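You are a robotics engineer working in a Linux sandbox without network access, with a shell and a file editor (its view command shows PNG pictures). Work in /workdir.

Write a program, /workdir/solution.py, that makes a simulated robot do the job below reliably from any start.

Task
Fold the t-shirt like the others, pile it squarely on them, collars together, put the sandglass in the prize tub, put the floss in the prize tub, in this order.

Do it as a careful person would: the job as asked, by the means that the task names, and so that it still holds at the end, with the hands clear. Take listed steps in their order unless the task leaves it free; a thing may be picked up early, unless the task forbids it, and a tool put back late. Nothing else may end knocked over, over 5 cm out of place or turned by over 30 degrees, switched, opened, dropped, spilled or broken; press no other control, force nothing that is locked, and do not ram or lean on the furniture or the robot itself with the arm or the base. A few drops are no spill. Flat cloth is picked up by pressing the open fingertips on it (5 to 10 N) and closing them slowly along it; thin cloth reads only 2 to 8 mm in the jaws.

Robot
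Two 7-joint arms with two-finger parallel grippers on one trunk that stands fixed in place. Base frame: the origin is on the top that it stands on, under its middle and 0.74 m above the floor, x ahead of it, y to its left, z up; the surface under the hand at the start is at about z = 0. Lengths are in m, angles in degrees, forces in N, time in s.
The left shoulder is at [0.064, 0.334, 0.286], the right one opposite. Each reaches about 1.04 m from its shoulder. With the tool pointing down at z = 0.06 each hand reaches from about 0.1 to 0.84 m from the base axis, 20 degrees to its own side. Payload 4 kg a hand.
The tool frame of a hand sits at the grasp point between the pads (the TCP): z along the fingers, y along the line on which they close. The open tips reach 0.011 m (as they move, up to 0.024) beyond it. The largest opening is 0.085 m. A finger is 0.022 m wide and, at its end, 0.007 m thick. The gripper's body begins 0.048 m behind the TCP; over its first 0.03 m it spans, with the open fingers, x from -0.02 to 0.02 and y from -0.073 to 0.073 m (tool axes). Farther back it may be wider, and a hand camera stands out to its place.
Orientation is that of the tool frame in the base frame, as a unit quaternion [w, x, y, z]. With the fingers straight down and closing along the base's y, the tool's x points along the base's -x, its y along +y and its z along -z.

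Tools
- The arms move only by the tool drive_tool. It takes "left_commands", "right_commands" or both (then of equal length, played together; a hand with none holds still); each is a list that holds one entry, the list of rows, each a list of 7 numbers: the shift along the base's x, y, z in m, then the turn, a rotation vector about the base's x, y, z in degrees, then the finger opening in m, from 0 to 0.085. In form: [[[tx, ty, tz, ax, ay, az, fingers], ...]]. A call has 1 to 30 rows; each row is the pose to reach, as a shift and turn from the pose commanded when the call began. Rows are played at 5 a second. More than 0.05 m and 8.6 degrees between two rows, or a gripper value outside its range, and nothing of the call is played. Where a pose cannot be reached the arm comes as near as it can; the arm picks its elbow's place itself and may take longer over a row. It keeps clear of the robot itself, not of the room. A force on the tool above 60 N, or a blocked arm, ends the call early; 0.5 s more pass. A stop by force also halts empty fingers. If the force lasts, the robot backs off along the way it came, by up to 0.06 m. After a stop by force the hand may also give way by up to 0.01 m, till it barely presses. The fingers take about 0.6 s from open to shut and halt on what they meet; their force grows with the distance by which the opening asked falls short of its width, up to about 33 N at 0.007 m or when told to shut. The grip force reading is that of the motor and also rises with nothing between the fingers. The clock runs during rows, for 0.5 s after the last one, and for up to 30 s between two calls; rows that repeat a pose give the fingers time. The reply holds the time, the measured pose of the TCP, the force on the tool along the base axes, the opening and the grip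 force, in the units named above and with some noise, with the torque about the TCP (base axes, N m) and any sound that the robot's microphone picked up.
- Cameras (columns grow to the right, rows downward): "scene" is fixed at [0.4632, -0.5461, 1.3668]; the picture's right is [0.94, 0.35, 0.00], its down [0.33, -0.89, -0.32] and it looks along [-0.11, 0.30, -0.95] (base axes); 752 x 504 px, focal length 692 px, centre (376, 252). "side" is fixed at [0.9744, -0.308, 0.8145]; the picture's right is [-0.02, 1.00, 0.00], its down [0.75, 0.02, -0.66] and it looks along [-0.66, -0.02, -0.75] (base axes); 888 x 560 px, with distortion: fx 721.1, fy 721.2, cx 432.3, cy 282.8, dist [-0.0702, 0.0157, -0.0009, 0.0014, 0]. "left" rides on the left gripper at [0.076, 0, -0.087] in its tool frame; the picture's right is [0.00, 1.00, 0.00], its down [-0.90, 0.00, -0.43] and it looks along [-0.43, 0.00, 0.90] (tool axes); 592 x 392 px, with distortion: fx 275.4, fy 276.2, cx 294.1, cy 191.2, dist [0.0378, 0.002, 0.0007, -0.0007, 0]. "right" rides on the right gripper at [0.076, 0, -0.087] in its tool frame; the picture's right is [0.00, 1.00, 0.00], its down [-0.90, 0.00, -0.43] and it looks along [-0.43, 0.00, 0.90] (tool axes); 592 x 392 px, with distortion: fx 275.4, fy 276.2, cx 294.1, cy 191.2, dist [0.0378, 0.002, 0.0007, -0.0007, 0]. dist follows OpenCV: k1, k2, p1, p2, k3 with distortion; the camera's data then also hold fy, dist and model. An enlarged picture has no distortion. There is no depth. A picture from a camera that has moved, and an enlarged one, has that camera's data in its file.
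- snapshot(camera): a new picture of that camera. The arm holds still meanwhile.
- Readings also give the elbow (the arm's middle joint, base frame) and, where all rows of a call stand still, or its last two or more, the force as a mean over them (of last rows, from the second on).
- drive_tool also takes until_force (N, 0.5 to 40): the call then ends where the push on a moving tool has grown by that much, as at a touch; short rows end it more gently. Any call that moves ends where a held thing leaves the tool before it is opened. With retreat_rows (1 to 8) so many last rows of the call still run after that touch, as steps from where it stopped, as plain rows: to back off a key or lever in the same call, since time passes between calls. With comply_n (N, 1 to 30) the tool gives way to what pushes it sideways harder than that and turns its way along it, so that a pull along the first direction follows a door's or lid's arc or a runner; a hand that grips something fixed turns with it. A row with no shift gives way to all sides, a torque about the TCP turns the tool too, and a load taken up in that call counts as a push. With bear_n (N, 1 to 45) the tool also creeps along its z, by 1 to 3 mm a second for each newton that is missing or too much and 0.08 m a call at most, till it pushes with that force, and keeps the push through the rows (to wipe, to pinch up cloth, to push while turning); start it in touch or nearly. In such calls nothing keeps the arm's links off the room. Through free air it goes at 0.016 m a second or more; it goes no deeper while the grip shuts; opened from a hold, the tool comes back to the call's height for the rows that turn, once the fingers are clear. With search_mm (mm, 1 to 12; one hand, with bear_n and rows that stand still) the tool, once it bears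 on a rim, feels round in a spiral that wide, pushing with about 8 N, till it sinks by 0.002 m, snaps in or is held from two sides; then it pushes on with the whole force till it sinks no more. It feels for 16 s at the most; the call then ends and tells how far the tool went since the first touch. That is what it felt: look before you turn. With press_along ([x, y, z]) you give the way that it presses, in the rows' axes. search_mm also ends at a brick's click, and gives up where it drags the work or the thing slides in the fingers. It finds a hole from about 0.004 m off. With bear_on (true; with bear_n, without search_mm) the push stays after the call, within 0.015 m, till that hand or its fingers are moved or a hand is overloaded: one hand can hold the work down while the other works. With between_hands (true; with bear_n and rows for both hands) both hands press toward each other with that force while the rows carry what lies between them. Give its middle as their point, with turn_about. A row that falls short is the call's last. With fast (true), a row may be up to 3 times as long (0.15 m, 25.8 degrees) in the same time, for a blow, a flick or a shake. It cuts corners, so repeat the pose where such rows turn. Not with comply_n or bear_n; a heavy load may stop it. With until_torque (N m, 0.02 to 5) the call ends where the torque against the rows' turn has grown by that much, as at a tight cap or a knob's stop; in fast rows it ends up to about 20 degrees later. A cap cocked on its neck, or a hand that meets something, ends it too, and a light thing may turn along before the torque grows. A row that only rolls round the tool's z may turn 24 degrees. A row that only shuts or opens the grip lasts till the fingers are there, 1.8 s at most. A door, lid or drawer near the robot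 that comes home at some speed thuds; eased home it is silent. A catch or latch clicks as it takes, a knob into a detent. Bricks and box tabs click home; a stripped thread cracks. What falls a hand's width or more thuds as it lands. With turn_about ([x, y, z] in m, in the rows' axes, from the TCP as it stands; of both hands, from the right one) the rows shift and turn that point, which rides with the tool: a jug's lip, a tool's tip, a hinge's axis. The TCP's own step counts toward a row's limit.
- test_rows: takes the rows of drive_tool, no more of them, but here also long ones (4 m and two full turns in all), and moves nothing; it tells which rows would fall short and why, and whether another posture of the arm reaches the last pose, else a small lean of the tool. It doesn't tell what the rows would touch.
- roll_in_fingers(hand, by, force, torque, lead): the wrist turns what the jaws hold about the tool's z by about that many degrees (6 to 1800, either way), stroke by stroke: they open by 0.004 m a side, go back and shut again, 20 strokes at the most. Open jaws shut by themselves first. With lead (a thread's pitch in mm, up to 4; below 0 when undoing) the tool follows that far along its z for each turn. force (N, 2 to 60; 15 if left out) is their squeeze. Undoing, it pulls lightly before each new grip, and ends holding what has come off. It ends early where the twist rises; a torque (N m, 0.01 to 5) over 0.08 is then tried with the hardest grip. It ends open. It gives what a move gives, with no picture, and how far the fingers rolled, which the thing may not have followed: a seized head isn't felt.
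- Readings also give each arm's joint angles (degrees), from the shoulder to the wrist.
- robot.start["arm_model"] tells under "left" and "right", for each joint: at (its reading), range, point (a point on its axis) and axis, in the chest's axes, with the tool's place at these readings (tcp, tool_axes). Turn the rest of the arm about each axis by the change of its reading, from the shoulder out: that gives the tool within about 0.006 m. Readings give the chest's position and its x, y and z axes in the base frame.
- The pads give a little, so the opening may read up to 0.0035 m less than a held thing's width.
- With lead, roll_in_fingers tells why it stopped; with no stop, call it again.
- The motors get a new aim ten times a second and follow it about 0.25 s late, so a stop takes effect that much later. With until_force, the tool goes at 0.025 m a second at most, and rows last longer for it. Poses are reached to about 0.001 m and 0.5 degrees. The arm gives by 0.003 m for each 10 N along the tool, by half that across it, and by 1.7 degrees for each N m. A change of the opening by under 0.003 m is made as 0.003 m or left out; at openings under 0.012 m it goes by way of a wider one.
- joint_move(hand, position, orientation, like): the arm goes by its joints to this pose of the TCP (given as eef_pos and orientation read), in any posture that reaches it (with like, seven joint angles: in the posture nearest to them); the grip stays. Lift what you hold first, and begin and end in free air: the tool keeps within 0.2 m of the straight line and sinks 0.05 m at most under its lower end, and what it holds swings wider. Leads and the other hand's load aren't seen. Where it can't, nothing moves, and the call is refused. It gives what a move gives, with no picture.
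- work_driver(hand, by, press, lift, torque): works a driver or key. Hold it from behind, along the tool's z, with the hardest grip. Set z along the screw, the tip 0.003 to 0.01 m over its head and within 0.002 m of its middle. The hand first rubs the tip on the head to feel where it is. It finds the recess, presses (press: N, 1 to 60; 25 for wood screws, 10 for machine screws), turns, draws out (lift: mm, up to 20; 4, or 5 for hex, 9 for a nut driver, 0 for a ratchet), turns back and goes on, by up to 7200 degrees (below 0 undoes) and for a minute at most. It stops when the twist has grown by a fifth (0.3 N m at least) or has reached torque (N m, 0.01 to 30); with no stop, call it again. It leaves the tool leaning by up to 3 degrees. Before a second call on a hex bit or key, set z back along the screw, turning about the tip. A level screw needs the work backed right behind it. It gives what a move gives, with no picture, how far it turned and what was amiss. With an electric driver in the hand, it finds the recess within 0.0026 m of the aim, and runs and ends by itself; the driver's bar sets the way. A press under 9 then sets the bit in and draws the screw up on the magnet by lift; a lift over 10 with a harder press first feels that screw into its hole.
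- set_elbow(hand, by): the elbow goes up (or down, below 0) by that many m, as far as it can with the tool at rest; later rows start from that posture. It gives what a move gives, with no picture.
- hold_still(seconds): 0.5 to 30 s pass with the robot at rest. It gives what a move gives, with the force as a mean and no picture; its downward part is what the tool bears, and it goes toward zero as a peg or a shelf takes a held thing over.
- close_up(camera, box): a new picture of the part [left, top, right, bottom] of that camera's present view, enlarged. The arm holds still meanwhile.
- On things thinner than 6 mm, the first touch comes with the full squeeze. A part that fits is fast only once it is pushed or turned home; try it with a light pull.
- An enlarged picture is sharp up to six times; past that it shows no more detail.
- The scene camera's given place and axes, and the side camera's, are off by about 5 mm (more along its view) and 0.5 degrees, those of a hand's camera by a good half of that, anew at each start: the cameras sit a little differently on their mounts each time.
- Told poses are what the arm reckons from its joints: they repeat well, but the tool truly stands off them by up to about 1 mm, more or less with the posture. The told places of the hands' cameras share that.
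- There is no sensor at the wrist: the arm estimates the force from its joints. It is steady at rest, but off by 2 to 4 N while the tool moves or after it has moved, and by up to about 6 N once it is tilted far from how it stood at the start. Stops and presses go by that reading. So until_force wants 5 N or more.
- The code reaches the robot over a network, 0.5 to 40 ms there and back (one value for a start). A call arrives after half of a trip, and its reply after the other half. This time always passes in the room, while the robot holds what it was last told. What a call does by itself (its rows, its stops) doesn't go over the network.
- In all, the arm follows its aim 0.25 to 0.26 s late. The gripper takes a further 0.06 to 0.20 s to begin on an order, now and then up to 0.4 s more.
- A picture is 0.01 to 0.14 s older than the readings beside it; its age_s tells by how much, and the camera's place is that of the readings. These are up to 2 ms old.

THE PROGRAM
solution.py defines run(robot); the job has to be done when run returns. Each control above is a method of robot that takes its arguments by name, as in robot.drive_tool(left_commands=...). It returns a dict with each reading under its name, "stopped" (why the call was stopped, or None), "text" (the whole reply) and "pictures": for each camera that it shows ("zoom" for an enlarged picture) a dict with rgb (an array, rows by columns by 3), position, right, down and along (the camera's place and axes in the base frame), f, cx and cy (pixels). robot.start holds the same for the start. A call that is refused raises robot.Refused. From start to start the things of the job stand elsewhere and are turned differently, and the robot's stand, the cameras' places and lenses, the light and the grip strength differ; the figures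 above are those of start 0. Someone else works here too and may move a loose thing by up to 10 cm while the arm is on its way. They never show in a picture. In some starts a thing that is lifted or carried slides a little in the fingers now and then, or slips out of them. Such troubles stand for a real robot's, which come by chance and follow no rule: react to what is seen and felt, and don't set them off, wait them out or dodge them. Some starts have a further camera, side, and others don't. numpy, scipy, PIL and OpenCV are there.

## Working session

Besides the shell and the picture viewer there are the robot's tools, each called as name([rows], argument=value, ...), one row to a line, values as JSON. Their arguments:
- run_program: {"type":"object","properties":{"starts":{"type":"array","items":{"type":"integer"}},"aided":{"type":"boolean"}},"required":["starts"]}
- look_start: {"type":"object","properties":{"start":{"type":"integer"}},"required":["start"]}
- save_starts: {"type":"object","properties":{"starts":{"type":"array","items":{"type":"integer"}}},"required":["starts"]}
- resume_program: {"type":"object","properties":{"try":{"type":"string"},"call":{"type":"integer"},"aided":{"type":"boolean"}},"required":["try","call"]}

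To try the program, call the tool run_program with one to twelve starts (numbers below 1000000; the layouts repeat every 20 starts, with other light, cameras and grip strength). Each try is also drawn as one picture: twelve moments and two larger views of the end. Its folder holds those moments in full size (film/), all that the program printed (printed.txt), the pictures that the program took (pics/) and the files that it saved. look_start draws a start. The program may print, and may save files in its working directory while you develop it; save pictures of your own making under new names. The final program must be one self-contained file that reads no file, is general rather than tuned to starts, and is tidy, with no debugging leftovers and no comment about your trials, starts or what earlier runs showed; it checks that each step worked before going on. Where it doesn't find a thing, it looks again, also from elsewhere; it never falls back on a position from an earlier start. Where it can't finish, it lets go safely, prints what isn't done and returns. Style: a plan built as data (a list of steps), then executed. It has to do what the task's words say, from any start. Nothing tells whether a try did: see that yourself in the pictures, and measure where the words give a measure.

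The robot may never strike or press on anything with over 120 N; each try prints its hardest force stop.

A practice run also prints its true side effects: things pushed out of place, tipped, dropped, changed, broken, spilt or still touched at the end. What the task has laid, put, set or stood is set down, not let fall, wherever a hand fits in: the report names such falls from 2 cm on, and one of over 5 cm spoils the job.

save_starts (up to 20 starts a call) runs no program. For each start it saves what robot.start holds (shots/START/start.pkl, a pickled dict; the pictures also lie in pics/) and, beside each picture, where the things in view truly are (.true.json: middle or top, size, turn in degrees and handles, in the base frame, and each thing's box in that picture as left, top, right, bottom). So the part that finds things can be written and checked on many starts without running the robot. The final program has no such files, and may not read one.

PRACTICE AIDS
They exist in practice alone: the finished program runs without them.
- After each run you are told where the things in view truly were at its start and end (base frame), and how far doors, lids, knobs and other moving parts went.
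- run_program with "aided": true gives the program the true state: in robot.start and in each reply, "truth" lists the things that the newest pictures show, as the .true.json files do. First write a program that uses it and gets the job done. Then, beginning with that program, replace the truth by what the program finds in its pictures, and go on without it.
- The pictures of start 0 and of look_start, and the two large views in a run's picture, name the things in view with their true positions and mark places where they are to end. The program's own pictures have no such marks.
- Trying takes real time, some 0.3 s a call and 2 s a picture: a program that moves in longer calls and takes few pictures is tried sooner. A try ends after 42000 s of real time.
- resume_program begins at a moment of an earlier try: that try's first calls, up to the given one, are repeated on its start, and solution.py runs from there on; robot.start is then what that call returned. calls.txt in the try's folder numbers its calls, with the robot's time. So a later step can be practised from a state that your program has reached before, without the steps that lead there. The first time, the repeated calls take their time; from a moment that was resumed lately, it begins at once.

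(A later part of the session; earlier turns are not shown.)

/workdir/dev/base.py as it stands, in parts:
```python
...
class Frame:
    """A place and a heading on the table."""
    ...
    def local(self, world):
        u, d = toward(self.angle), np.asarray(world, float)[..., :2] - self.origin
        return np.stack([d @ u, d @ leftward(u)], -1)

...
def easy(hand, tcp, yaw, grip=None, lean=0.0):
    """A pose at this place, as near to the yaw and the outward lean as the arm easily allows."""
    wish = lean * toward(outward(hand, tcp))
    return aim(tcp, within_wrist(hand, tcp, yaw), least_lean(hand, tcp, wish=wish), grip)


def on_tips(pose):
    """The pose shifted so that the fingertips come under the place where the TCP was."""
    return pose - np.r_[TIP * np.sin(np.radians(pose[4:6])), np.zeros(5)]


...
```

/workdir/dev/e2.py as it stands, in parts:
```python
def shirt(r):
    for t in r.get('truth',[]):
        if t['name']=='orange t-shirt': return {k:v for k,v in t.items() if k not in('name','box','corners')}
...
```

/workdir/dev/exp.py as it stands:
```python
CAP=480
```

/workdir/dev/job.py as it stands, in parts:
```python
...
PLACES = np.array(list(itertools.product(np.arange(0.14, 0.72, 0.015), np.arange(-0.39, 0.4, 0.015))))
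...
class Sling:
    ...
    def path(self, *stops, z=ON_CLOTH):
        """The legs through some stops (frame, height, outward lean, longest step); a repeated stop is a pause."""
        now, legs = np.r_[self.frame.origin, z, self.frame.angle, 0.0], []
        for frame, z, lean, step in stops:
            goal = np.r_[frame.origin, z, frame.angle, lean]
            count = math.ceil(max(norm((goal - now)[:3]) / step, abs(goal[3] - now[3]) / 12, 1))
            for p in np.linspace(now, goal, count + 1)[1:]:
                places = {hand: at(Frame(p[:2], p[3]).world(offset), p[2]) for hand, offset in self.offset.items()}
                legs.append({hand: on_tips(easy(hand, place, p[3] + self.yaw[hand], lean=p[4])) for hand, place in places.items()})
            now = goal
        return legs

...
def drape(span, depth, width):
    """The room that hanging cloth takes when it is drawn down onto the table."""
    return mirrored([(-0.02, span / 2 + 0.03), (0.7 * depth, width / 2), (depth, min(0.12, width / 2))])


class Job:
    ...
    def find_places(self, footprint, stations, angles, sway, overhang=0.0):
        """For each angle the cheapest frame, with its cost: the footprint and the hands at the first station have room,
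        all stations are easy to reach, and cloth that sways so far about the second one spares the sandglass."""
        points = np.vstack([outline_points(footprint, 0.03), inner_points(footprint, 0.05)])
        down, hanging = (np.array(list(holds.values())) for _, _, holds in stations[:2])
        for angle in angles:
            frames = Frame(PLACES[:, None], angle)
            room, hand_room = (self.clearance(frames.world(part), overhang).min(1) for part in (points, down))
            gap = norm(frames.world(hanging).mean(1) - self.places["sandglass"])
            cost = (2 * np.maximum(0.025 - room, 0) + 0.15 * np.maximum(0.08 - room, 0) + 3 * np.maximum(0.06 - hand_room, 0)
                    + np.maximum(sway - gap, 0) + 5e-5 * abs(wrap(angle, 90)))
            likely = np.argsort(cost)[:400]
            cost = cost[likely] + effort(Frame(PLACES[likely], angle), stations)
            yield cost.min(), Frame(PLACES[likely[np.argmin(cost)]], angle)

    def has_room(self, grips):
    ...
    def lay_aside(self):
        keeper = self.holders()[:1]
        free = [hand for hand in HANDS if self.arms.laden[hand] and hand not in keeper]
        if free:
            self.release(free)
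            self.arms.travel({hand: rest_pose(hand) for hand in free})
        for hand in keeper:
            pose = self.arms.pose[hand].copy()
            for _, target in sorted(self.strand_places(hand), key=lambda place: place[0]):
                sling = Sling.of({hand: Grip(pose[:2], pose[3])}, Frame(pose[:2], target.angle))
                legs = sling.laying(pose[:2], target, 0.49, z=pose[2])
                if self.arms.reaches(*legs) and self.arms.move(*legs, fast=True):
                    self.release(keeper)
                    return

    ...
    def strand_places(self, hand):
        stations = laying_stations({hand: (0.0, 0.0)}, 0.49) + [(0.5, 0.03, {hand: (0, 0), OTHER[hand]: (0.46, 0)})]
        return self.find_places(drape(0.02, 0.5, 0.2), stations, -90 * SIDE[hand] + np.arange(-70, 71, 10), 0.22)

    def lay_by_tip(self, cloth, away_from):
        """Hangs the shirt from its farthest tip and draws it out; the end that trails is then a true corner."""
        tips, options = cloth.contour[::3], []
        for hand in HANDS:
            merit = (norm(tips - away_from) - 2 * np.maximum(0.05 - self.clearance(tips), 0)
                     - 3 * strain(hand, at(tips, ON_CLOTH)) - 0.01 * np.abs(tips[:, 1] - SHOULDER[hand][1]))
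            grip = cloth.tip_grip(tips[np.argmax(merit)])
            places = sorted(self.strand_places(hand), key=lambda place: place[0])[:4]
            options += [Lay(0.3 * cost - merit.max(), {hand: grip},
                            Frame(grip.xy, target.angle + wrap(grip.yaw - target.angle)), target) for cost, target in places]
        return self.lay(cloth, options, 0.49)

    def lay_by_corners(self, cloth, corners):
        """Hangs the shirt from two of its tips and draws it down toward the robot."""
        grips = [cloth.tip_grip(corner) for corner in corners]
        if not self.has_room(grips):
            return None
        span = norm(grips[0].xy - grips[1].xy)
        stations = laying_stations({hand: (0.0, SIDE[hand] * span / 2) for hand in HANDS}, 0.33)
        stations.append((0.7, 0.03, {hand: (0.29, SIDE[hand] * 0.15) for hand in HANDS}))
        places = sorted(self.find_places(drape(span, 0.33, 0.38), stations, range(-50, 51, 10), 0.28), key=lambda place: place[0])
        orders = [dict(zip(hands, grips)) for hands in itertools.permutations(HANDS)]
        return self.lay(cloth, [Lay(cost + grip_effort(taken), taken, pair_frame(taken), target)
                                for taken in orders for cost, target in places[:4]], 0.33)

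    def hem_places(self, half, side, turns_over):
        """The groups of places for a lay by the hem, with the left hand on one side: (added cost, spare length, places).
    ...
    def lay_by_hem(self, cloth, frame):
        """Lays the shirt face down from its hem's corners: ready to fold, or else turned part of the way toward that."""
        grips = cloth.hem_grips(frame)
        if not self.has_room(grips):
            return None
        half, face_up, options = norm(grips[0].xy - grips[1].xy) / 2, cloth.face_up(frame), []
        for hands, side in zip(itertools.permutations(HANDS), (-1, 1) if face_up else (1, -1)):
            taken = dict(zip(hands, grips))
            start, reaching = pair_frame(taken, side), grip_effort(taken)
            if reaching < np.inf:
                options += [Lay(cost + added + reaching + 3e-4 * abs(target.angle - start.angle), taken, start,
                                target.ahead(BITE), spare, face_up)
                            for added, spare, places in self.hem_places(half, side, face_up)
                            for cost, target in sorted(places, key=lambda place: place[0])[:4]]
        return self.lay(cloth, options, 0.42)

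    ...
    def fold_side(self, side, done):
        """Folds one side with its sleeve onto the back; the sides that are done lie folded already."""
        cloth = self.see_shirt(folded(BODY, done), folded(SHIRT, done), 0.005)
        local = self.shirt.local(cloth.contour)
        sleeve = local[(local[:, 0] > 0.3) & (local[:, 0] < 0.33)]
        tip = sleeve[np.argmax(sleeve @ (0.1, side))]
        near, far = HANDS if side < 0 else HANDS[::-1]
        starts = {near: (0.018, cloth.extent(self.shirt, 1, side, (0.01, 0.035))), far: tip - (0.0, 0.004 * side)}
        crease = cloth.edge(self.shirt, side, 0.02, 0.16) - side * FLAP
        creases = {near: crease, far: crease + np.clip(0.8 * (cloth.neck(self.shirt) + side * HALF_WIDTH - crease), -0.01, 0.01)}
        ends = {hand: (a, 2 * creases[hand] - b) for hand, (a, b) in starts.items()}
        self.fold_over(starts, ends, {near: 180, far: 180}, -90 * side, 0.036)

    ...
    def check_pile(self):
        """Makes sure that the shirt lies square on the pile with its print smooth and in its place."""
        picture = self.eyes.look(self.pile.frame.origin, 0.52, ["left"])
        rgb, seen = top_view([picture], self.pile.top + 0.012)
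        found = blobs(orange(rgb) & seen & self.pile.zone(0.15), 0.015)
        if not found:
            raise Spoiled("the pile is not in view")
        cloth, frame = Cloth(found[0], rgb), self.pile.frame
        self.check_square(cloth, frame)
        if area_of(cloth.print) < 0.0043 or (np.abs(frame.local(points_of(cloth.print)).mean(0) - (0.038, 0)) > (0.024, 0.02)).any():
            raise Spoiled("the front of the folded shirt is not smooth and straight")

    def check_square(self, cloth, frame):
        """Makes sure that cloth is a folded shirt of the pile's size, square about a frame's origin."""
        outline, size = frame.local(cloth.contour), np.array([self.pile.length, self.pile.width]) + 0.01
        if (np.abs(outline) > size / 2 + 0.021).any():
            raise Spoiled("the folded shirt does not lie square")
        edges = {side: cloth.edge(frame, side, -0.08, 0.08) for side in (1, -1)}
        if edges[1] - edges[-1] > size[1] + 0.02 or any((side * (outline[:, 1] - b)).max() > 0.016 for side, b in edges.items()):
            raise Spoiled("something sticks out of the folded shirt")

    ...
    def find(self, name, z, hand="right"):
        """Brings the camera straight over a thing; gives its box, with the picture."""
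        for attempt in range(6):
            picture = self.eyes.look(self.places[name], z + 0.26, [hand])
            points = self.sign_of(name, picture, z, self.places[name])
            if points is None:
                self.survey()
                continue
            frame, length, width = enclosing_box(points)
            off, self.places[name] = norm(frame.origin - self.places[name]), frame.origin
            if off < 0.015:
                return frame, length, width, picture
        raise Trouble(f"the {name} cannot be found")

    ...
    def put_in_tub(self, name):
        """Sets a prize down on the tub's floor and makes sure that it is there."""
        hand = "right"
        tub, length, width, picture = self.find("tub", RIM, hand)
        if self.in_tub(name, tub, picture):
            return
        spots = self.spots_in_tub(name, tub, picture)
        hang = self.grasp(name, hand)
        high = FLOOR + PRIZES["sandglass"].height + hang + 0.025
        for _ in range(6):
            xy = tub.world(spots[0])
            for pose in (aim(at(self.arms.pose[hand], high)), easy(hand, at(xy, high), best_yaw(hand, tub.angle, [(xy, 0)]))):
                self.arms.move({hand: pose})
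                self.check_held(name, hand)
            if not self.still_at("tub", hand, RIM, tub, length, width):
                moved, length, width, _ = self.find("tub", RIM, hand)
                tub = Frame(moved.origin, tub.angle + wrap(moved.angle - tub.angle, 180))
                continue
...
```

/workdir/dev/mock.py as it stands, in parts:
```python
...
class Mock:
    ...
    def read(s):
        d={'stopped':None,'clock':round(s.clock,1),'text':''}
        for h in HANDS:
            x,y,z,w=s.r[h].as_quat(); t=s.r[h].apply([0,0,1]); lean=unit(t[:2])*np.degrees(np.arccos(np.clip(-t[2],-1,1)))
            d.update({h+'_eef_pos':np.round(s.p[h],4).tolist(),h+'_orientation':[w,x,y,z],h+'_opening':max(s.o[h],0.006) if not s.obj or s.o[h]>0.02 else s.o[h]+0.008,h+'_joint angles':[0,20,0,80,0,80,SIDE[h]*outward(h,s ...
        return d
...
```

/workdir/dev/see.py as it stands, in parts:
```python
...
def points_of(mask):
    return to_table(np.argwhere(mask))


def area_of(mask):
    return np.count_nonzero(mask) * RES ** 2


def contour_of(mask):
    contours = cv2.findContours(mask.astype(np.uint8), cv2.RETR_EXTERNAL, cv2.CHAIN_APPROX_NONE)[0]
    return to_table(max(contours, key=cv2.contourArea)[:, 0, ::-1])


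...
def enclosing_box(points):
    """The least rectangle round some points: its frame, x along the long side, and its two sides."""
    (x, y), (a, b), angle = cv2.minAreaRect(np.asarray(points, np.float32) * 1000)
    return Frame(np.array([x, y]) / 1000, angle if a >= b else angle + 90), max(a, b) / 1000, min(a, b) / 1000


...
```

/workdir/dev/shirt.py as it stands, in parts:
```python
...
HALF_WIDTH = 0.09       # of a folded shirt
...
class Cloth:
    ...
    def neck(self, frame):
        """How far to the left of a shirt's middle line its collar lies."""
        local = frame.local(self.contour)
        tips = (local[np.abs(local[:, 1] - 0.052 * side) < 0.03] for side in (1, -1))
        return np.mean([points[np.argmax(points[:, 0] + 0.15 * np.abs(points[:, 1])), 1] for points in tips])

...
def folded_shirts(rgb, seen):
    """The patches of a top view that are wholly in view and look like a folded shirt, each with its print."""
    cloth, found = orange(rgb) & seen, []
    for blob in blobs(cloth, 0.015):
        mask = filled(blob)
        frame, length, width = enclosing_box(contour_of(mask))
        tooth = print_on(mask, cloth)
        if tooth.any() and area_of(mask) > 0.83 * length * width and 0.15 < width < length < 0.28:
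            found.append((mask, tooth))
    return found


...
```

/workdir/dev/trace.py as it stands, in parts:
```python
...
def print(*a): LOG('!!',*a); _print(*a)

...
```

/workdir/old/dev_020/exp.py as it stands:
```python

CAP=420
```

View /workdir/v/m.png

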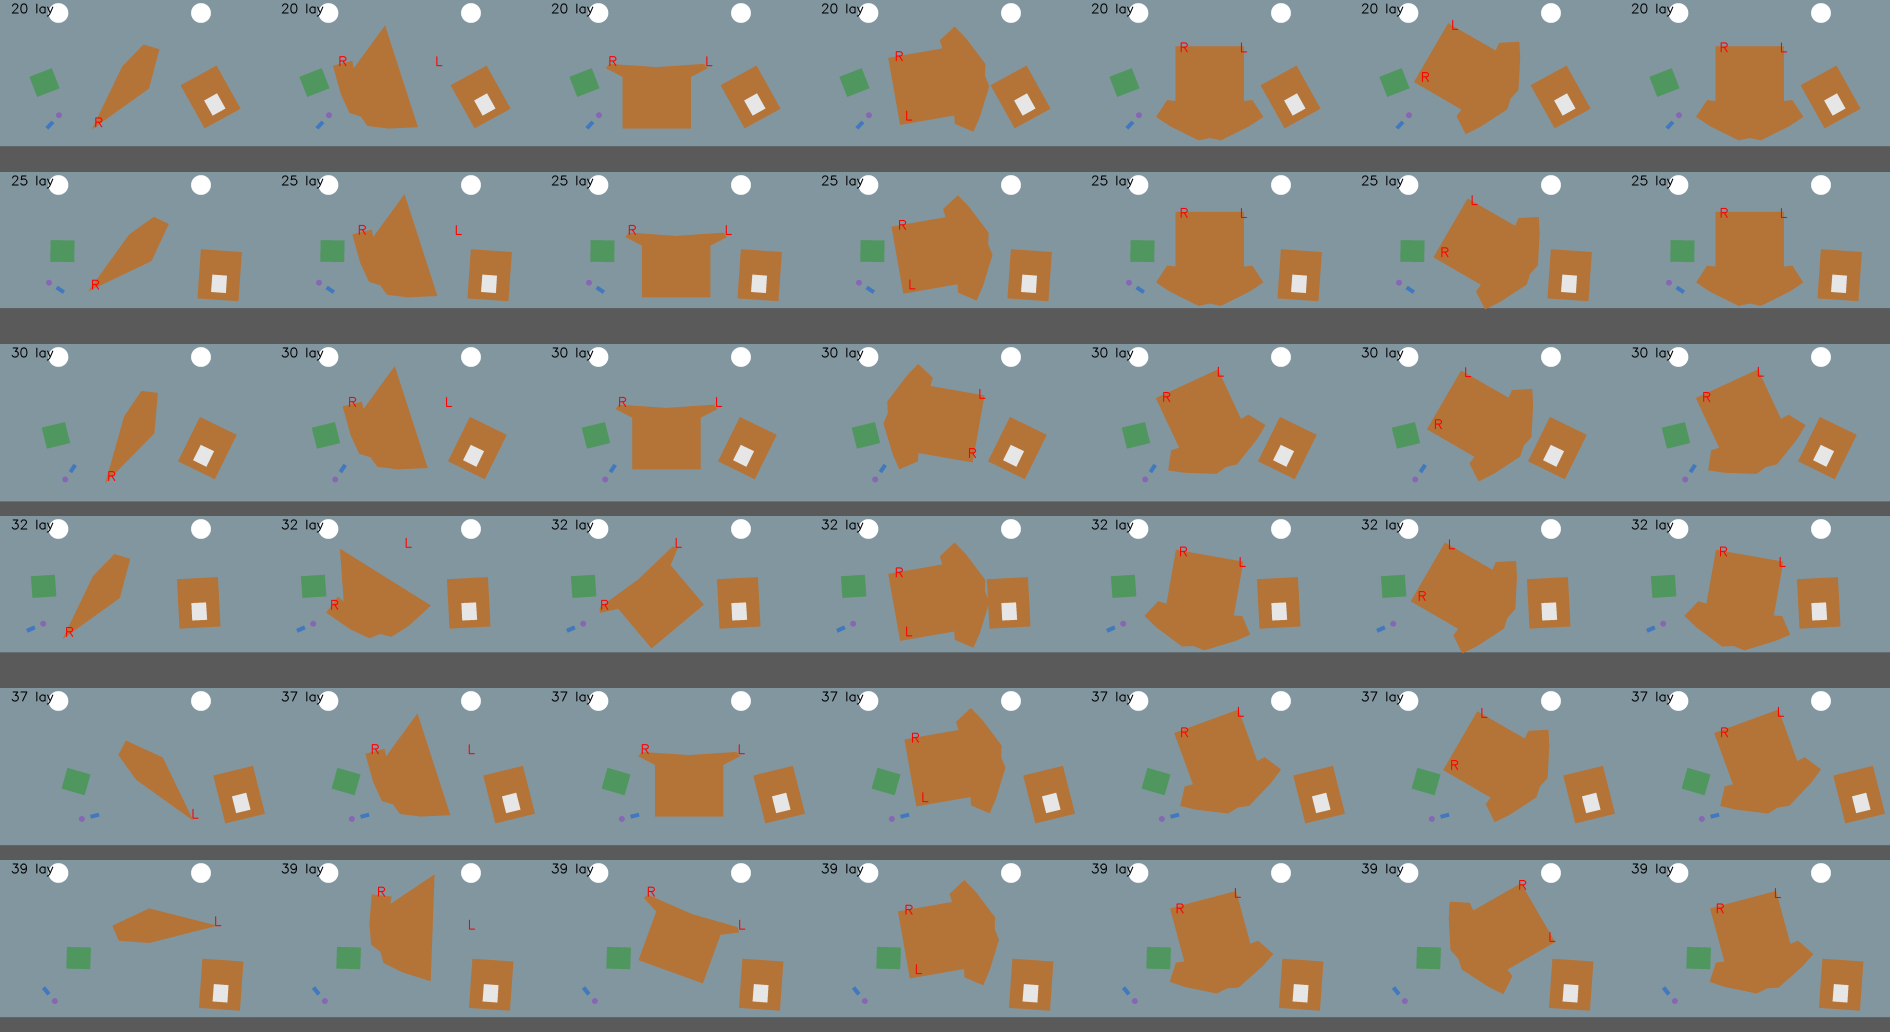

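```bash
cd /workdir; cat dev/base.py dev/see.py dev/shirt.py dev/job.py dev/plan.py > /tmp/clean.py; wc -l /tmp/clean.py; awk 'length>128{print FILENAME": "FNR": "length}' dev/base.py dev/see.py dev/shirt.py dev/job.py dev/plan.py; python3 - <<'E'
import ast,re,collections
s=open('/tmp/clean.py').read(); t=ast.parse(s)
names=[n.name for n in ast.walk(t) if isinstance(n,(ast.FunctionDef,ast.ClassDef))]+[x.id for n in t.body if isinstance(n,ast.Assign) for tg in n.targets for x in ast.walk(tg) if isinstance(x,ast.Name)]
print([n for n in set(names) if len(re.findall(r'\b'+n+r'\b',s))<2])
for f in ast.walk(t):
    if isinstance(f,ast.FunctionDef):
        st={x.id for x in ast.walk(f) if isinstance(x,ast.Name) and isinstance(x.ctx,ast.Store)}|{a.arg for a in f.args.args}
        ld={x.id for x in ast.walk(f) if isinstance(x,ast.Name) and isinstance(x.ctx,ast.Load)}
        u=st-ld-{'_','self'}
        if u: print(f.name,u)
E
grep -n "^# ---" -B2 /tmp/clean.py | grep -v "^--" | cut -c1-80 | head -40; cat dev/dbg.py
```

```text
1386 /tmp/clean.py
dev/job.py: 45: 131
dev/job.py: 310: 130
dev/job.py: 439: 129
dev/job.py: 496: 133
dev/job.py: 505: 129
[]
folded_shirts {'frame'}
find {'attempt'}
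30-
31-
32:# ---------------------------------------------------------------- geometry
104-
105-
106:# ---------------------------------------------------------------- reach
206-
207-
208:# ---------------------------------------------------------------- motion
327-        return arrived
328-
329:# ---------------------------------------------------------------- top views
457-
458-
459:# ---------------------------------------------------------------- the shirt
667-
668-
669:# ---------------------------------------------------------------- looking
714-
715-
716:# ---------------------------------------------------------------- handling 
1345-        self.arms.travel({hand: rest_pose(hand) for hand in HANDS})
1346-
1347:# ---------------------------------------------------------------- the plan

import os, json, time
T0 = time.time()
START=int(os.getcwd().split('start')[-1].split('_')[0]) if 'start' in os.getcwd() else -1
RUN=int(os.path.basename(os.getcwd())[:3]) if 'start' in os.getcwd() else -1
def truth(r,name):
    for t in r.get('truth',[]):
        if t['name']==name and 'centre' in t: return t
def LOG(*a):
    with open('log.txt','a') as f: f.write(' '.join(map(str,a))+'\n')
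def P(m,r,tr=False):
    s=truth(r,'orange t-shirt')
    LOG(m,'real',round(time.time()-T0),'clk',r.get('clock'),r['stopped'],*[(h[0],r.get(h+'_eef_pos'),r.get(h+'_ft_force'),r.get(h+'_opening'),[round(j) for j in r[h+'_joint angles']]) for h in HANDS if h+'_opening' in r],
      (s.get('own_corners'),s.get('neck'),s.get('lies_open'),s.get('top_z')) if s and tr else '')
```

```bash
cd /workdir; python3 - <<'E'
def sub(f,a,b):
    s=open(f).read(); assert s.count(a)==1,(f,a,s.count(a)); open(f,'w').write(s.replace(a,b))
J='dev/job.py'
sub('dev/shirt.py',"        frame, length, width = enclosing_box(contour_of(mask))\n        tooth","        _, length, width = enclosing_box(contour_of(mask))\n        tooth")
sub(J,"for attempt in range(6):","for _ in range(6):")
sub(J,'''                legs.append({hand: on_tips(easy(hand, place, p[3] + self.yaw[hand], lean=p[4])) for hand, place in places.items()})
''','''                legs.append({hand: on_tips(easy(hand, place, p[3] + self.yaw[hand], lean=p[4]))
                             for hand, place in places.items()})
''')
sub(J,'''        places = sorted(self.find_places(drape(span, 0.33, 0.38), stations, range(-50, 51, 10), 0.28), key=lambda place: place[0])
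''','''        places = self.find_places(drape(span, 0.33, 0.38), stations, range(-50, 51, 10), 0.28)
''')
sub(J,"for taken in orders for cost, target in places[:4]], 0.33)","for taken in orders for cost, target in places[:4]], 0.33)")
sub(J,'''        creases = {near: crease, far: crease + np.clip(0.8 * (cloth.neck(self.shirt) + side * HALF_WIDTH - crease), -0.01, 0.01)}
''','''        toward_neck = np.clip(0.8 * (cloth.neck(self.shirt) + side * HALF_WIDTH - crease), -0.01, 0.01)
        creases = {near: crease, far: crease + toward_neck}
''')
sub(J,'''        if area_of(cloth.print) < 0.0043 or (np.abs(frame.local(points_of(cloth.print)).mean(0) - (0.038, 0)) > (0.024, 0.02)).any():
''','''        tooth = frame.local(points_of(cloth.print))
        if area_of(cloth.print) < 0.0043 or (np.abs(tooth.mean(0) - (0.038, 0)) > (0.024, 0.02)).any():
''')
sub(J,'''        if edges[1] - edges[-1] > size[1] + 0.02 or any((side * (outline[:, 1] - b)).max() > 0.016 for side, b in edges.items()):
''','''        sticking_out = max((side * (outline[:, 1] - b)).max() for side, b in edges.items())
        if edges[1] - edges[-1] > size[1] + 0.02 or sticking_out > 0.015:
''')
# find_places gives a sorted list
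sub(J,'''        """For each angle the cheapest frame, with its cost: the footprint and the hands at the first station have room,
        all stations are easy to reach, and cloth that sways so far about the second one spares the sandglass."""
''','''        """The best frame for each angle as (cost, frame), cheapest first: the footprint and the hands at the first station
        have room, all stations are easy to reach, and cloth that sways so far about the second spares the sandglass."""
''')
sub(J,'''        down, hanging = (np.array(list(holds.values())) for _, _, holds in stations[:2])
''','''        down, hanging = (np.array(list(holds.values())) for _, _, holds in stations[:2])
        places = []
''')
sub(J,'''            yield cost.min(), Frame(PLACES[likely[np.argmin(cost)]], angle)
''','''            places.append((cost.min(), Frame(PLACES[likely[np.argmin(cost)]], angle)))
        return sorted(places, key=lambda place: place[0])
''')
sub(J,"for _, target in sorted(self.strand_places(hand), key=lambda place: place[0]):","for _, target in self.strand_places(hand):")
sub(J,"places = sorted(self.strand_places(hand), key=lambda place: place[0])[:4]","places = self.strand_places(hand)[:4]")
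sub(J,'''                            for added, spare, places in self.hem_places(half, side, face_up)
                            for cost, target in sorted(places, key=lambda place: place[0])[:4]]
''','''                            for added, spare, places in self.hem_places(half, side, face_up) for cost, target in places[:4]]
''')
for f in ('dev/see.py','dev/plan.py'):
    s=open(f).read(); open(f,'w').write('\n\n'+s.lstrip('\n'))
E
head -3 dev/see.py dev/plan.py; cat dev/base.py dev/see.py dev/shirt.py dev/job.py dev/plan.py | grep -n "^# ---" -B3 | cut -c1-60 | awk 'NR%5!=0' | head -0; dev/full.sh dev/exp.py; python3 dev/mock.py 20 37 | cut -c1-60
```

```text
==> dev/see.py <==


# ---------------------------------------------------------------- top views

==> dev/plan.py <==


# ---------------------------------------------------------------- the plan
20 clock 175 cpu 10 lays 5 {'lay4': (0.022, 'left', [0.27, 0
20 clock 176 cpu 10 lays 5 {'lay3': (0.045, 'right', [0.33, 
37 clock 180 cpu 10 lays 5 {'lay4': (0.052, 'left', [0.2, 0.
37 clock 182 cpu 10 lays 5 {'lay4': (0.052, 'left', [0.2, 0.
```

```bash
cd /workdir && ls && ls dev && wc -l solution.py dev/*.py && cat dev/exp.py && cat dev/full.sh
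```

```text
dev
faces.pkl
old
pics
runs
shots
solution.py
start0
states
v
base.py
brief.py
bul.py
cls.py
col.py
dbg.py
e1.py
e2.py
e3.py
e4.py
e5.py
e6.py
e7.py
e8.py
e9.py
ecommon.py
exp.py
faces.py
faces2.py
faces3.py
faces4.py
faces5.py
faces6.py
faces7.py
full.sh
job.py
kin.py
mk.sh
mock.py
mont.py
multi.py
only_prizes.py
ov.py
piles.py
pk.py
plan.py
probe.py
see.py
shirt.py
states.py
t1.py
trace.py
vis.py
  1487 solution.py
   328 dev/base.py
    22 dev/brief.py
    19 dev/bul.py
    21 dev/cls.py
    22 dev/col.py
    14 dev/dbg.py
    17 dev/e1.py
    17 dev/e2.py
    22 dev/e3.py
    53 dev/e4.py
    18 dev/e5.py
    33 dev/e6.py
    24 dev/e7.py
    43 dev/e8.py
    35 dev/e9.py
    16 dev/ecommon.py
     1 dev/exp.py
    26 dev/faces.py
    15 dev/faces2.py
    15 dev/faces3.py
    20 dev/faces4.py
    18 dev/faces5.py
     9 dev/faces6.py
     7 dev/faces7.py
   636 dev/job.py
    48 dev/kin.py
   113 dev/mock.py
    13 dev/mont.py
    14 dev/multi.py
     1 dev/only_prizes.py
    15 dev/ov.py
    15 dev/piles.py
    13 dev/pk.py
    42 dev/plan.py
    20 dev/probe.py
   131 dev/see.py
   257 dev/shirt.py
    28 dev/states.py
    22 dev/t1.py
    78 dev/trace.py
    19 dev/vis.py
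  3767 total
CAP=480
#!/bin/bash
cd /workdir; cat dev/base.py dev/see.py dev/shirt.py dev/job.py dev/dbg.py dev/trace.py dev/plan.py "$@" > solution.py; python3 -c "import solution"
```

run_program(starts=[160,161,163,164,165,167,169,170,171,173,177,190])

```text
start 160: the program ran to its end; ended at 305 s after 197 calls; force stops 0; side effects: none; picture: runs/022_start160/film.png
truly, at the start (base frame, m): orange t-shirt middle [0.423, -0.061, 0.032], its own corners (two of the hem, then the upper outer ends) [[0.344, -0.065, 0.001], [0.416, -0.057, 0.001], [0.472, -0.159, 0.001], [0.368, 0.016, 0.001]], the middle of its top edge [0.507, -0.083, 0.005], 20% lying open; sandglass middle [0.536, -0.327, 0.041], turned -43.0 degrees; prize tub top [0.384, -0.394, 0.006], turned 111.0 degrees; floss middle [0.582, -0.369, 0.027], turned -43.0 degrees; prize tub middle [0.384, -0.394, 0.019], turned 111.0 degrees; white gift tray middle [0.561, -0.35, 0.006], turned -43.0 degrees
truly, at the end (base frame, m): orange t-shirt middle [0.451, 0.378, 0.065], its own corners (two of the hem, then the upper outer ends) [[0.369, 0.302, 0.066], [0.352, 0.343, 0.062], [0.457, 0.402, 0.07], [0.44, 0.398, 0.079]], the middle of its top edge [0.356, 0.325, 0.066], 26% lying open; sandglass middle [0.361, -0.374, 0.041], turned -70.0 degrees; prize tub top [0.384, -0.394, 0.006], turned 111.0 degrees; floss middle [0.4, -0.408, 0.027], turned -69.0 degrees; folded orange t-shirt middle [0.438, 0.37, 0.041], turned 121.0 degrees; folded orange t-shirt middle [0.442, 0.371, 0.02], turned 119.0 degrees; white pile board middle [0.451, 0.372, 0.005], turned 120.0 degrees; prize tub middle [0.384, -0.394, 0.019], turned 111.0 degrees; white gift tray middle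 [0.561, -0.35, 0.006], turned -43.0 degrees

start 161: the program ran to its end; ended at 231 s after 161 calls; force stops 0; side effects: none; picture: runs/022_start161/film.png
truly, at the start (base frame, m): orange t-shirt middle [0.467, 0.021, 0.032], its own corners (two of the hem, then the upper outer ends) [[0.546, 0.025, 0.001], [0.474, 0.017, 0.001], [0.418, 0.119, 0.001], [0.522, -0.056, 0.001]], the middle of its top edge [0.383, 0.043, 0.005], 21% lying open; sandglass middle [0.606, -0.323, 0.041], turned -90.0 degrees; prize tub top [0.454, -0.288, 0.006], turned 106.0 degrees; floss middle [0.605, -0.385, 0.027], turned -90.0 degrees; prize tub middle [0.454, -0.288, 0.019], turned 106.0 degrees; white gift tray middle [0.605, -0.357, 0.006], turned -90.0 degrees
truly, at the end (base frame, m): orange t-shirt middle [0.54, 0.484, 0.065], its own corners (two of the hem, then the upper outer ends) [[0.448, 0.438, 0.061], [0.446, 0.501, 0.066], [0.548, 0.502, 0.06], [0.509, 0.525, 0.065]], the middle of its top edge [0.431, 0.49, 0.056], 25% lying open; sandglass middle [0.43, -0.278, 0.041], turned 116.0 degrees; prize tub top [0.454, -0.288, 0.006], turned 106.0 degrees; floss middle [0.464, -0.304, 0.027], turned -74.0 degrees; folded orange t-shirt middle [0.526, 0.476, 0.041], turned 92.0 degrees; prize tub middle [0.454, -0.288, 0.019], turned 106.0 degrees; folded orange t-shirt middle [0.527, 0.472, 0.02], turned 89.0 degrees; white pile board middle [0.536, 0.472, 0.005], turned 90.0 degrees; white gift tray middle [0.605, -0.357, 0.006], turned -90.0 degrees

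start 163: the program ran to its end; ended at 266 s after 173 calls; force stops 0; side effects: none; picture: runs/022_start163/film.png
truly, at the start (base frame, m): orange t-shirt middle [0.42, -0.107, 0.035], its own corners (two of the hem, then the upper outer ends) [[0.427, -0.063, 0.001], [0.447, -0.113, 0.002], [0.429, -0.223, 0.001], [0.362, -0.067, 0.001]], the middle of its top edge [0.419, -0.137, 0.056], 19% lying open; sandglass middle [0.579, -0.453, 0.041], turned -84.0 degrees; prize tub top [0.45, -0.384, 0.006], turned -93.0 degrees; floss middle [0.585, -0.515, 0.027], turned -84.0 degrees; prize tub middle [0.45, -0.384, 0.019], turned -93.0 degrees; white gift tray middle [0.582, -0.487, 0.006], turned -84.0 degrees
truly, at the end (base frame, m): orange t-shirt middle [0.45, 0.317, 0.065], its own corners (two of the hem, then the upper outer ends) [[0.371, 0.251, 0.067], [0.359, 0.296, 0.064], [0.441, 0.346, 0.059], [0.442, 0.327, 0.074]], the middle of its top edge [0.353, 0.265, 0.066], 26% lying open; sandglass middle [0.432, -0.358, 0.041], turned -92.0 degrees; prize tub top [0.45, -0.384, 0.006], turned -93.0 degrees; floss middle [0.455, -0.403, 0.027], turned -92.0 degrees; folded orange t-shirt middle [0.443, 0.319, 0.041], turned 121.0 degrees; folded orange t-shirt middle [0.447, 0.321, 0.02], turned 118.0 degrees; prize tub middle [0.45, -0.384, 0.019], turned -93.0 degrees; white pile board middle [0.453, 0.321, 0.005], turned 120.0 degrees; white gift tray middle [0.582, -0.487, 0.006], turned -84.0 degrees

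start 164: the program ran to its end; ended at 264 s after 169 calls; force stops 0; side effects: none; picture: runs/022_start164/film.png
truly, at the start (base frame, m): orange t-shirt middle [0.423, -0.111, 0.032], its own corners (two of the hem, then the upper outer ends) [[0.344, -0.115, 0.001], [0.416, -0.107, 0.001], [0.472, -0.209, 0.001], [0.368, -0.034, 0.001]], the middle of its top edge [0.507, -0.133, 0.005], 20% lying open; sandglass middle [0.582, -0.39, 0.041], turned -132.0 degrees; prize tub top [0.38, -0.437, 0.006], turned 104.0 degrees; floss middle [0.541, -0.436, 0.027], turned -132.0 degrees; prize tub middle [0.38, -0.437, 0.019], turned 104.0 degrees; white gift tray middle [0.559, -0.415, 0.006], turned -132.0 degrees
truly, at the end (base frame, m): orange t-shirt middle [0.433, 0.331, 0.065], its own corners (two of the hem, then the upper outer ends) [[0.326, 0.318, 0.062], [0.347, 0.364, 0.064], [0.436, 0.37, 0.066], [0.439, 0.318, 0.067]], the middle of its top edge [0.327, 0.347, 0.058], 25% lying open; sandglass middle [0.355, -0.417, 0.041], turned 103.0 degrees; prize tub top [0.38, -0.437, 0.006], turned 104.0 degrees; floss middle [0.391, -0.456, 0.027], turned 104.0 degrees; folded orange t-shirt middle [0.426, 0.329, 0.041], turned 80.0 degrees; folded orange t-shirt middle [0.427, 0.33, 0.02], turned 78.0 degrees; white pile board middle [0.436, 0.323, 0.005], turned 79.0 degrees; prize tub middle [0.38, -0.437, 0.019], turned 104.0 degrees; white gift tray middle [0.559, -0.415, 0.006], turned -132.0 degrees; locker six door middle [0.194, 0.678, 0.367], turned to 0.0 degrees (shut 0.0, open 88.0)
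truly, parts that move: locker six door turns from 0 (shut) to 88 (open) degrees: 0 at the start, 0 to 0 on the way, 0 at the end

start 165: the program ran to its end; ended at 346 s after 226 calls; force stops 0; side effects: none; picture: runs/022_start165/film.png
truly, at the start (base frame, m): orange t-shirt middle [0.37, -0.033, 0.035], its own corners (two of the hem, then the upper outer ends) [[0.363, -0.077, 0.001], [0.343, -0.027, 0.002], [0.361, 0.083, 0.001], [0.428, -0.073, 0.001]], the middle of its top edge [0.371, -0.003, 0.056], 18% lying open; sandglass middle [0.515, -0.373, 0.041], turned 57.0 degrees; prize tub top [0.368, -0.311, 0.006], turned 89.0 degrees; floss middle [0.548, -0.321, 0.027], turned 57.0 degrees; white gift tray middle [0.533, -0.345, 0.006], turned 57.0 degrees; prize tub middle [0.368, -0.311, 0.019], turned 89.0 degrees
truly, at the end (base frame, m): orange t-shirt middle [0.488, 0.423, 0.066], its own corners (two of the hem, then the upper outer ends) [[0.379, 0.383, 0.065], [0.393, 0.449, 0.065], [0.483, 0.447, 0.056], [0.502, 0.403, 0.057]], the middle of its top edge [0.404, 0.413, 0.085], 27% lying open; sandglass middle [0.349, -0.283, 0.041], turned 88.0 degrees; prize tub top [0.368, -0.311, 0.006], turned 89.0 degrees; floss middle [0.374, -0.329, 0.027], turned 89.0 degrees; folded orange t-shirt middle [0.47, 0.42, 0.041], turned 88.0 degrees; folded orange t-shirt middle [0.472, 0.419, 0.02], turned 86.0 degrees; white pile board middle [0.481, 0.416, 0.005], turned 87.0 degrees; white gift tray middle [0.533, -0.345, 0.006], turned 57.0 degrees; prize tub middle [0.368, -0.311, 0.019], turned 89.0 degrees

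start 167: the program ran to its end; ended at 471 s after 309 calls; force stops 0; side effects: none; picture: runs/022_start167/film.png
truly, at the start (base frame, m): orange t-shirt middle [0.42, -0.033, 0.035], its own corners (two of the hem, then the upper outer ends) [[0.413, -0.077, 0.001], [0.393, -0.027, 0.002], [0.411, 0.083, 0.001], [0.478, -0.073, 0.001]], the middle of its top edge [0.421, -0.003, 0.056], 18% lying open; sandglass middle [0.539, -0.237, 0.041], turned -90.0 degrees; prize tub top [0.397, -0.289, 0.006], turned 73.0 degrees; floss middle [0.538, -0.299, 0.027], turned -90.0 degrees; prize tub middle [0.397, -0.289, 0.019], turned 73.0 degrees; white gift tray middle [0.539, -0.271, 0.006], turned -90.0 degrees
truly, at the end (base frame, m): orange t-shirt middle [0.516, 0.395, 0.065], its own corners (two of the hem, then the upper outer ends) [[0.41, 0.391, 0.065], [0.418, 0.45, 0.063], [0.479, 0.396, 0.056], [0.506, 0.354, 0.065]], the middle of its top edge [0.414, 0.411, 0.066], 26% lying open; sandglass middle [0.372, -0.307, 0.041], turned -98.0 degrees; prize tub top [0.397, -0.289, 0.006], turned 73.0 degrees; floss middle [0.409, -0.271, 0.027], turned -106.0 degrees; folded orange t-shirt middle [0.5, 0.401, 0.041], turned 81.0 degrees; folded orange t-shirt middle [0.502, 0.403, 0.02], turned 78.0 degrees; white pile board middle [0.511, 0.396, 0.005], turned 79.0 degrees; prize tub middle [0.397, -0.289, 0.019], turned 73.0 degrees; white gift tray middle [0.539, -0.271, 0.006], turned -90.0 degrees
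truly, parts that move: locker six door turns from 0 (shut) to 88 (open) degrees: 0 at the start, 0 to 0 on the way, 0 at the end
fold it in half: the fold is out of reach

start 169: the program ran to its end; ended at 232 s after 158 calls; force stops 0; side effects: none; picture: runs/022_start169/film.png
truly, at the start (base frame, m): orange t-shirt middle [0.423, -0.111, 0.032], its own corners (two of the hem, then the upper outer ends) [[0.344, -0.115, 0.001], [0.416, -0.107, 0.001], [0.472, -0.209, 0.001], [0.368, -0.034, 0.001]], the middle of its top edge [0.507, -0.133, 0.005], 20% lying open; sandglass middle [0.527, -0.405, 0.041], turned -38.0 degrees; prize tub top [0.396, -0.437, 0.006], turned 99.0 degrees; floss middle [0.576, -0.443, 0.027], turned -38.0 degrees; prize tub middle [0.396, -0.437, 0.019], turned 99.0 degrees; white gift tray middle [0.554, -0.426, 0.006], turned -38.0 degrees
truly, at the end (base frame, m): orange t-shirt middle [0.501, 0.307, 0.065], its own corners (two of the hem, then the upper outer ends) [[0.406, 0.293, 0.066], [0.413, 0.347, 0.064], [0.516, 0.333, 0.063], [0.492, 0.294, 0.067]], the middle of its top edge [0.394, 0.325, 0.056], 26% lying open; sandglass middle [0.375, -0.415, 0.041], turned -81.0 degrees; prize tub top [0.396, -0.437, 0.006], turned 99.0 degrees; floss middle [0.408, -0.455, 0.027], turned -82.0 degrees; folded orange t-shirt middle [0.482, 0.303, 0.041], turned 82.0 degrees; folded orange t-shirt middle [0.484, 0.305, 0.02], turned 79.0 degrees; prize tub middle [0.396, -0.437, 0.019], turned 99.0 degrees; white pile board middle [0.492, 0.298, 0.005], turned 80.0 degrees; white gift tray middle [0.554, -0.426, 0.006], turned -38.0 degrees

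start 170: the program ran to its end; ended at 498 s after 304 calls; force stops 0; side effects: none; picture: runs/022_start170/film.png
truly, at the start (base frame, m): orange t-shirt middle [0.47, -0.033, 0.035], its own corners (two of the hem, then the upper outer ends) [[0.463, -0.077, 0.001], [0.443, -0.027, 0.002], [0.461, 0.083, 0.001], [0.528, -0.073, 0.001]], the middle of its top edge [0.471, -0.003, 0.056], 18% lying open; sandglass middle [0.63, -0.298, 0.041], turned 146.0 degrees; prize tub top [0.425, -0.341, 0.006], turned 104.0 degrees; floss middle [0.579, -0.263, 0.027], turned 146.0 degrees; prize tub middle [0.425, -0.341, 0.019], turned 104.0 degrees; white gift tray middle [0.602, -0.279, 0.006], turned 146.0 degrees
truly, at the end (base frame, m): orange t-shirt middle [0.373, 0.032, 0.007], its own corners (two of the hem, then the upper outer ends) [[0.402, -0.237, 0.012], [0.127, -0.093, 0.013], [0.292, 0.233, 0.011], [0.558, 0.037, 0.001]], the middle of its top edge [0.449, 0.158, 0.004], 85% lying open; sandglass middle [0.63, -0.298, 0.041], turned 146.0 degrees; prize tub top [0.425, -0.341, 0.006], turned 104.0 degrees; floss middle [0.579, -0.263, 0.027], turned 146.0 degrees; folded orange t-shirt middle [0.483, 0.369, 0.041], turned 66.0 degrees; folded orange t-shirt middle [0.484, 0.36, 0.02], turned 64.0 degrees; prize tub middle [0.425, -0.341, 0.019], turned 104.0 degrees; white pile board middle [0.484, 0.365, 0.005], turned 65.0 degrees; white gift tray middle [0.602, -0.279, 0.006], turned 146.0 degrees
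truly, parts that move: locker six door turns from 0 (shut) to 88 (open) degrees: 0 at the start, 0 to 0 on the way, 0 at the end
fold it in half: the fold is out of reach
fold it in half: the fold is out of reach
spread the t-shirt face down: time cap
Not done: spread the t-shirt face down; fold in its right side; fold in its left side; tuck in what sticks out; fold it in half; lay it on the pile; put the sandglass in the prize tub; put the floss in the prize tub

start 171: the program ran to its end; ended at 329 s after 216 calls; force stops 0; side effects: none; picture: runs/022_start171/film.png
truly, at the start (base frame, m): orange t-shirt middle [0.47, 0.043, 0.035], its own corners (two of the hem, then the upper outer ends) [[0.477, 0.087, 0.001], [0.497, 0.037, 0.002], [0.479, -0.073, 0.001], [0.412, 0.083, 0.001]], the middle of its top edge [0.469, 0.013, 0.056], 19% lying open; sandglass middle [0.605, -0.257, 0.041], turned -84.0 degrees; prize tub top [0.463, -0.288, 0.006], turned 92.0 degrees; floss middle [0.612, -0.319, 0.027], turned -84.0 degrees; prize tub middle [0.463, -0.288, 0.019], turned 92.0 degrees; white gift tray middle [0.609, -0.291, 0.006], turned -84.0 degrees; folded orange t-shirt middle [0.491, 0.419, 0.041], turned 76.0 degrees
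truly, at the end (base frame, m): orange t-shirt middle [0.501, 0.416, 0.068], its own corners (two of the hem, then the upper outer ends) [[0.393, 0.413, 0.068], [0.475, 0.505, 0.056], [0.478, 0.468, 0.063], [0.489, 0.411, 0.066]], the middle of its top edge [0.392, 0.431, 0.053], 25% lying open; sandglass middle [0.446, -0.262, 0.041], turned -88.0 degrees; prize tub top [0.463, -0.288, 0.006], turned 92.0 degrees; floss middle [0.473, -0.311, 0.027], turned 92.0 degrees; folded orange t-shirt middle [0.485, 0.421, 0.041], turned 76.0 degrees; folded orange t-shirt middle [0.487, 0.419, 0.02], turned 73.0 degrees; white pile board middle [0.493, 0.416, 0.005], turned 75.0 degrees; prize tub middle [0.463, -0.288, 0.019], turned 92.0 degrees; white gift tray middle [0.609, -0.291, 0.006], turned -84.0 degrees
truly, parts that move: locker six door turns from 0 (shut) to 88 (open) degrees: 0 at the start, 0 to 0 on the way, 0 at the end

start 173: the program ran to its end; ended at 285 s after 175 calls; force stops 0; side effects: none; picture: runs/022_start173/film.png
truly, at the start (base frame, m): orange t-shirt middle [0.37, -0.033, 0.035], its own corners (two of the hem, then the upper outer ends) [[0.363, -0.077, 0.001], [0.343, -0.027, 0.002], [0.361, 0.083, 0.001], [0.428, -0.073, 0.001]], the middle of its top edge [0.371, -0.003, 0.056], 18% lying open; sandglass middle [0.56, -0.409, 0.041], turned 151.0 degrees; prize tub top [0.354, -0.339, 0.006], turned 80.0 degrees; floss middle [0.506, -0.379, 0.027], turned 151.0 degrees; white gift tray middle [0.531, -0.392, 0.006], turned 151.0 degrees; prize tub middle [0.354, -0.339, 0.019], turned 80.0 degrees
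truly, at the end (base frame, m): orange t-shirt middle [0.423, 0.41, 0.064], its own corners (two of the hem, then the upper outer ends) [[0.345, 0.339, 0.061], [0.328, 0.395, 0.064], [0.422, 0.412, 0.056], [0.435, 0.397, 0.071]], the middle of its top edge [0.33, 0.351, 0.06], 28% lying open; sandglass middle [0.341, -0.308, 0.041], turned -99.0 degrees; prize tub top [0.354, -0.339, 0.006], turned 80.0 degrees; floss middle [0.358, -0.355, 0.027], turned -100.0 degrees; folded orange t-shirt middle [0.409, 0.406, 0.041], turned 122.0 degrees; folded orange t-shirt middle [0.414, 0.408, 0.02], turned 119.0 degrees; white pile board middle [0.42, 0.408, 0.005], turned 120.0 degrees; white gift tray middle [0.531, -0.392, 0.006], turned 151.0 degrees; prize tub middle [0.354, -0.339, 0.019], turned 80.0 degrees

start 177: the program ran to its end; ended at 257 s after 172 calls; force stops 0; side effects: none; picture: runs/022_start177/film.png
truly, at the start (base frame, m): orange t-shirt middle [0.47, 0.067, 0.035], its own corners (two of the hem, then the upper outer ends) [[0.463, 0.023, 0.001], [0.443, 0.073, 0.002], [0.461, 0.183, 0.001], [0.528, 0.027, 0.001]], the middle of its top edge [0.471, 0.097, 0.056], 18% lying open; sandglass middle [0.609, -0.221, 0.041], turned 104.0 degrees; prize tub top [0.435, -0.248, 0.006], turned 74.0 degrees; floss middle [0.594, -0.161, 0.027], turned 104.0 degrees; prize tub middle [0.435, -0.248, 0.019], turned 74.0 degrees; white gift tray middle [0.601, -0.188, 0.006], turned 104.0 degrees
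truly, at the end (base frame, m): orange t-shirt middle [0.497, 0.511, 0.066], its own corners (two of the hem, then the upper outer ends) [[0.41, 0.454, 0.068], [0.393, 0.514, 0.066], [0.493, 0.497, 0.063], [0.535, 0.458, 0.061]], the middle of its top edge [0.401, 0.469, 0.065], 26% lying open; sandglass middle [0.411, -0.266, 0.041], turned -113.0 degrees; prize tub top [0.435, -0.248, 0.006], turned 74.0 degrees; floss middle [0.447, -0.23, 0.027], turned 75.0 degrees; folded orange t-shirt middle [0.488, 0.514, 0.041], turned 108.0 degrees; prize tub middle [0.435, -0.248, 0.019], turned 74.0 degrees; folded orange t-shirt middle [0.49, 0.507, 0.02], turned 105.0 degrees; white pile board middle [0.498, 0.512, 0.005], turned 105.0 degrees; white gift tray middle [0.601, -0.188, 0.006], turned 104.0 degrees

start 190: the program ran to its end; ended at 279 s after 183 calls; force stops 0; side effects: none; picture: runs/022_start190/film.png
truly, at the start (base frame, m): orange t-shirt middle [0.47, -0.033, 0.035], its own corners (two of the hem, then the upper outer ends) [[0.463, -0.077, 0.001], [0.443, -0.027, 0.002], [0.461, 0.083, 0.001], [0.528, -0.073, 0.001]], the middle of its top edge [0.471, -0.003, 0.056], 18% lying open; sandglass middle [0.63, -0.298, 0.041], turned 146.0 degrees; prize tub top [0.425, -0.341, 0.006], turned 104.0 degrees; floss middle [0.579, -0.263, 0.027], turned 146.0 degrees; prize tub middle [0.425, -0.341, 0.019], turned 104.0 degrees; white gift tray middle [0.602, -0.279, 0.006], turned 146.0 degrees; folded orange t-shirt middle [0.483, 0.369, 0.041], turned 66.0 degrees; folded orange t-shirt middle [0.484, 0.36, 0.02], turned 64.0 degrees; white pile board middle [0.484, 0.365, 0.005], turned 65.0 degrees
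truly, at the end (base frame, m): orange t-shirt middle [0.491, 0.367, 0.064], its own corners (two of the hem, then the upper outer ends) [[0.373, 0.377, 0.065], [0.41, 0.429, 0.062], [0.484, 0.355, 0.056], [0.484, 0.306, 0.06]], the middle of its top edge [0.389, 0.399, 0.07], 28% lying open; sandglass middle [0.414, -0.371, 0.041], turned 104.0 degrees; prize tub top [0.425, -0.341, 0.006], turned 104.0 degrees; floss middle [0.427, -0.319, 0.027], turned 104.0 degrees; folded orange t-shirt middle [0.474, 0.372, 0.041], turned 65.0 degrees; folded orange t-shirt middle [0.476, 0.363, 0.02], turned 63.0 degrees; prize tub middle [0.425, -0.341, 0.019], turned 104.0 degrees; white pile board middle [0.484, 0.365, 0.005], turned 65.0 degrees; white gift tray middle [0.602, -0.279, 0.006], turned 146.0 degrees
truly, parts that move: locker six door turns from 0 (shut) to 88 (open) degrees: 0 at the start, 0 to 0 on the way, 0 at the end
```

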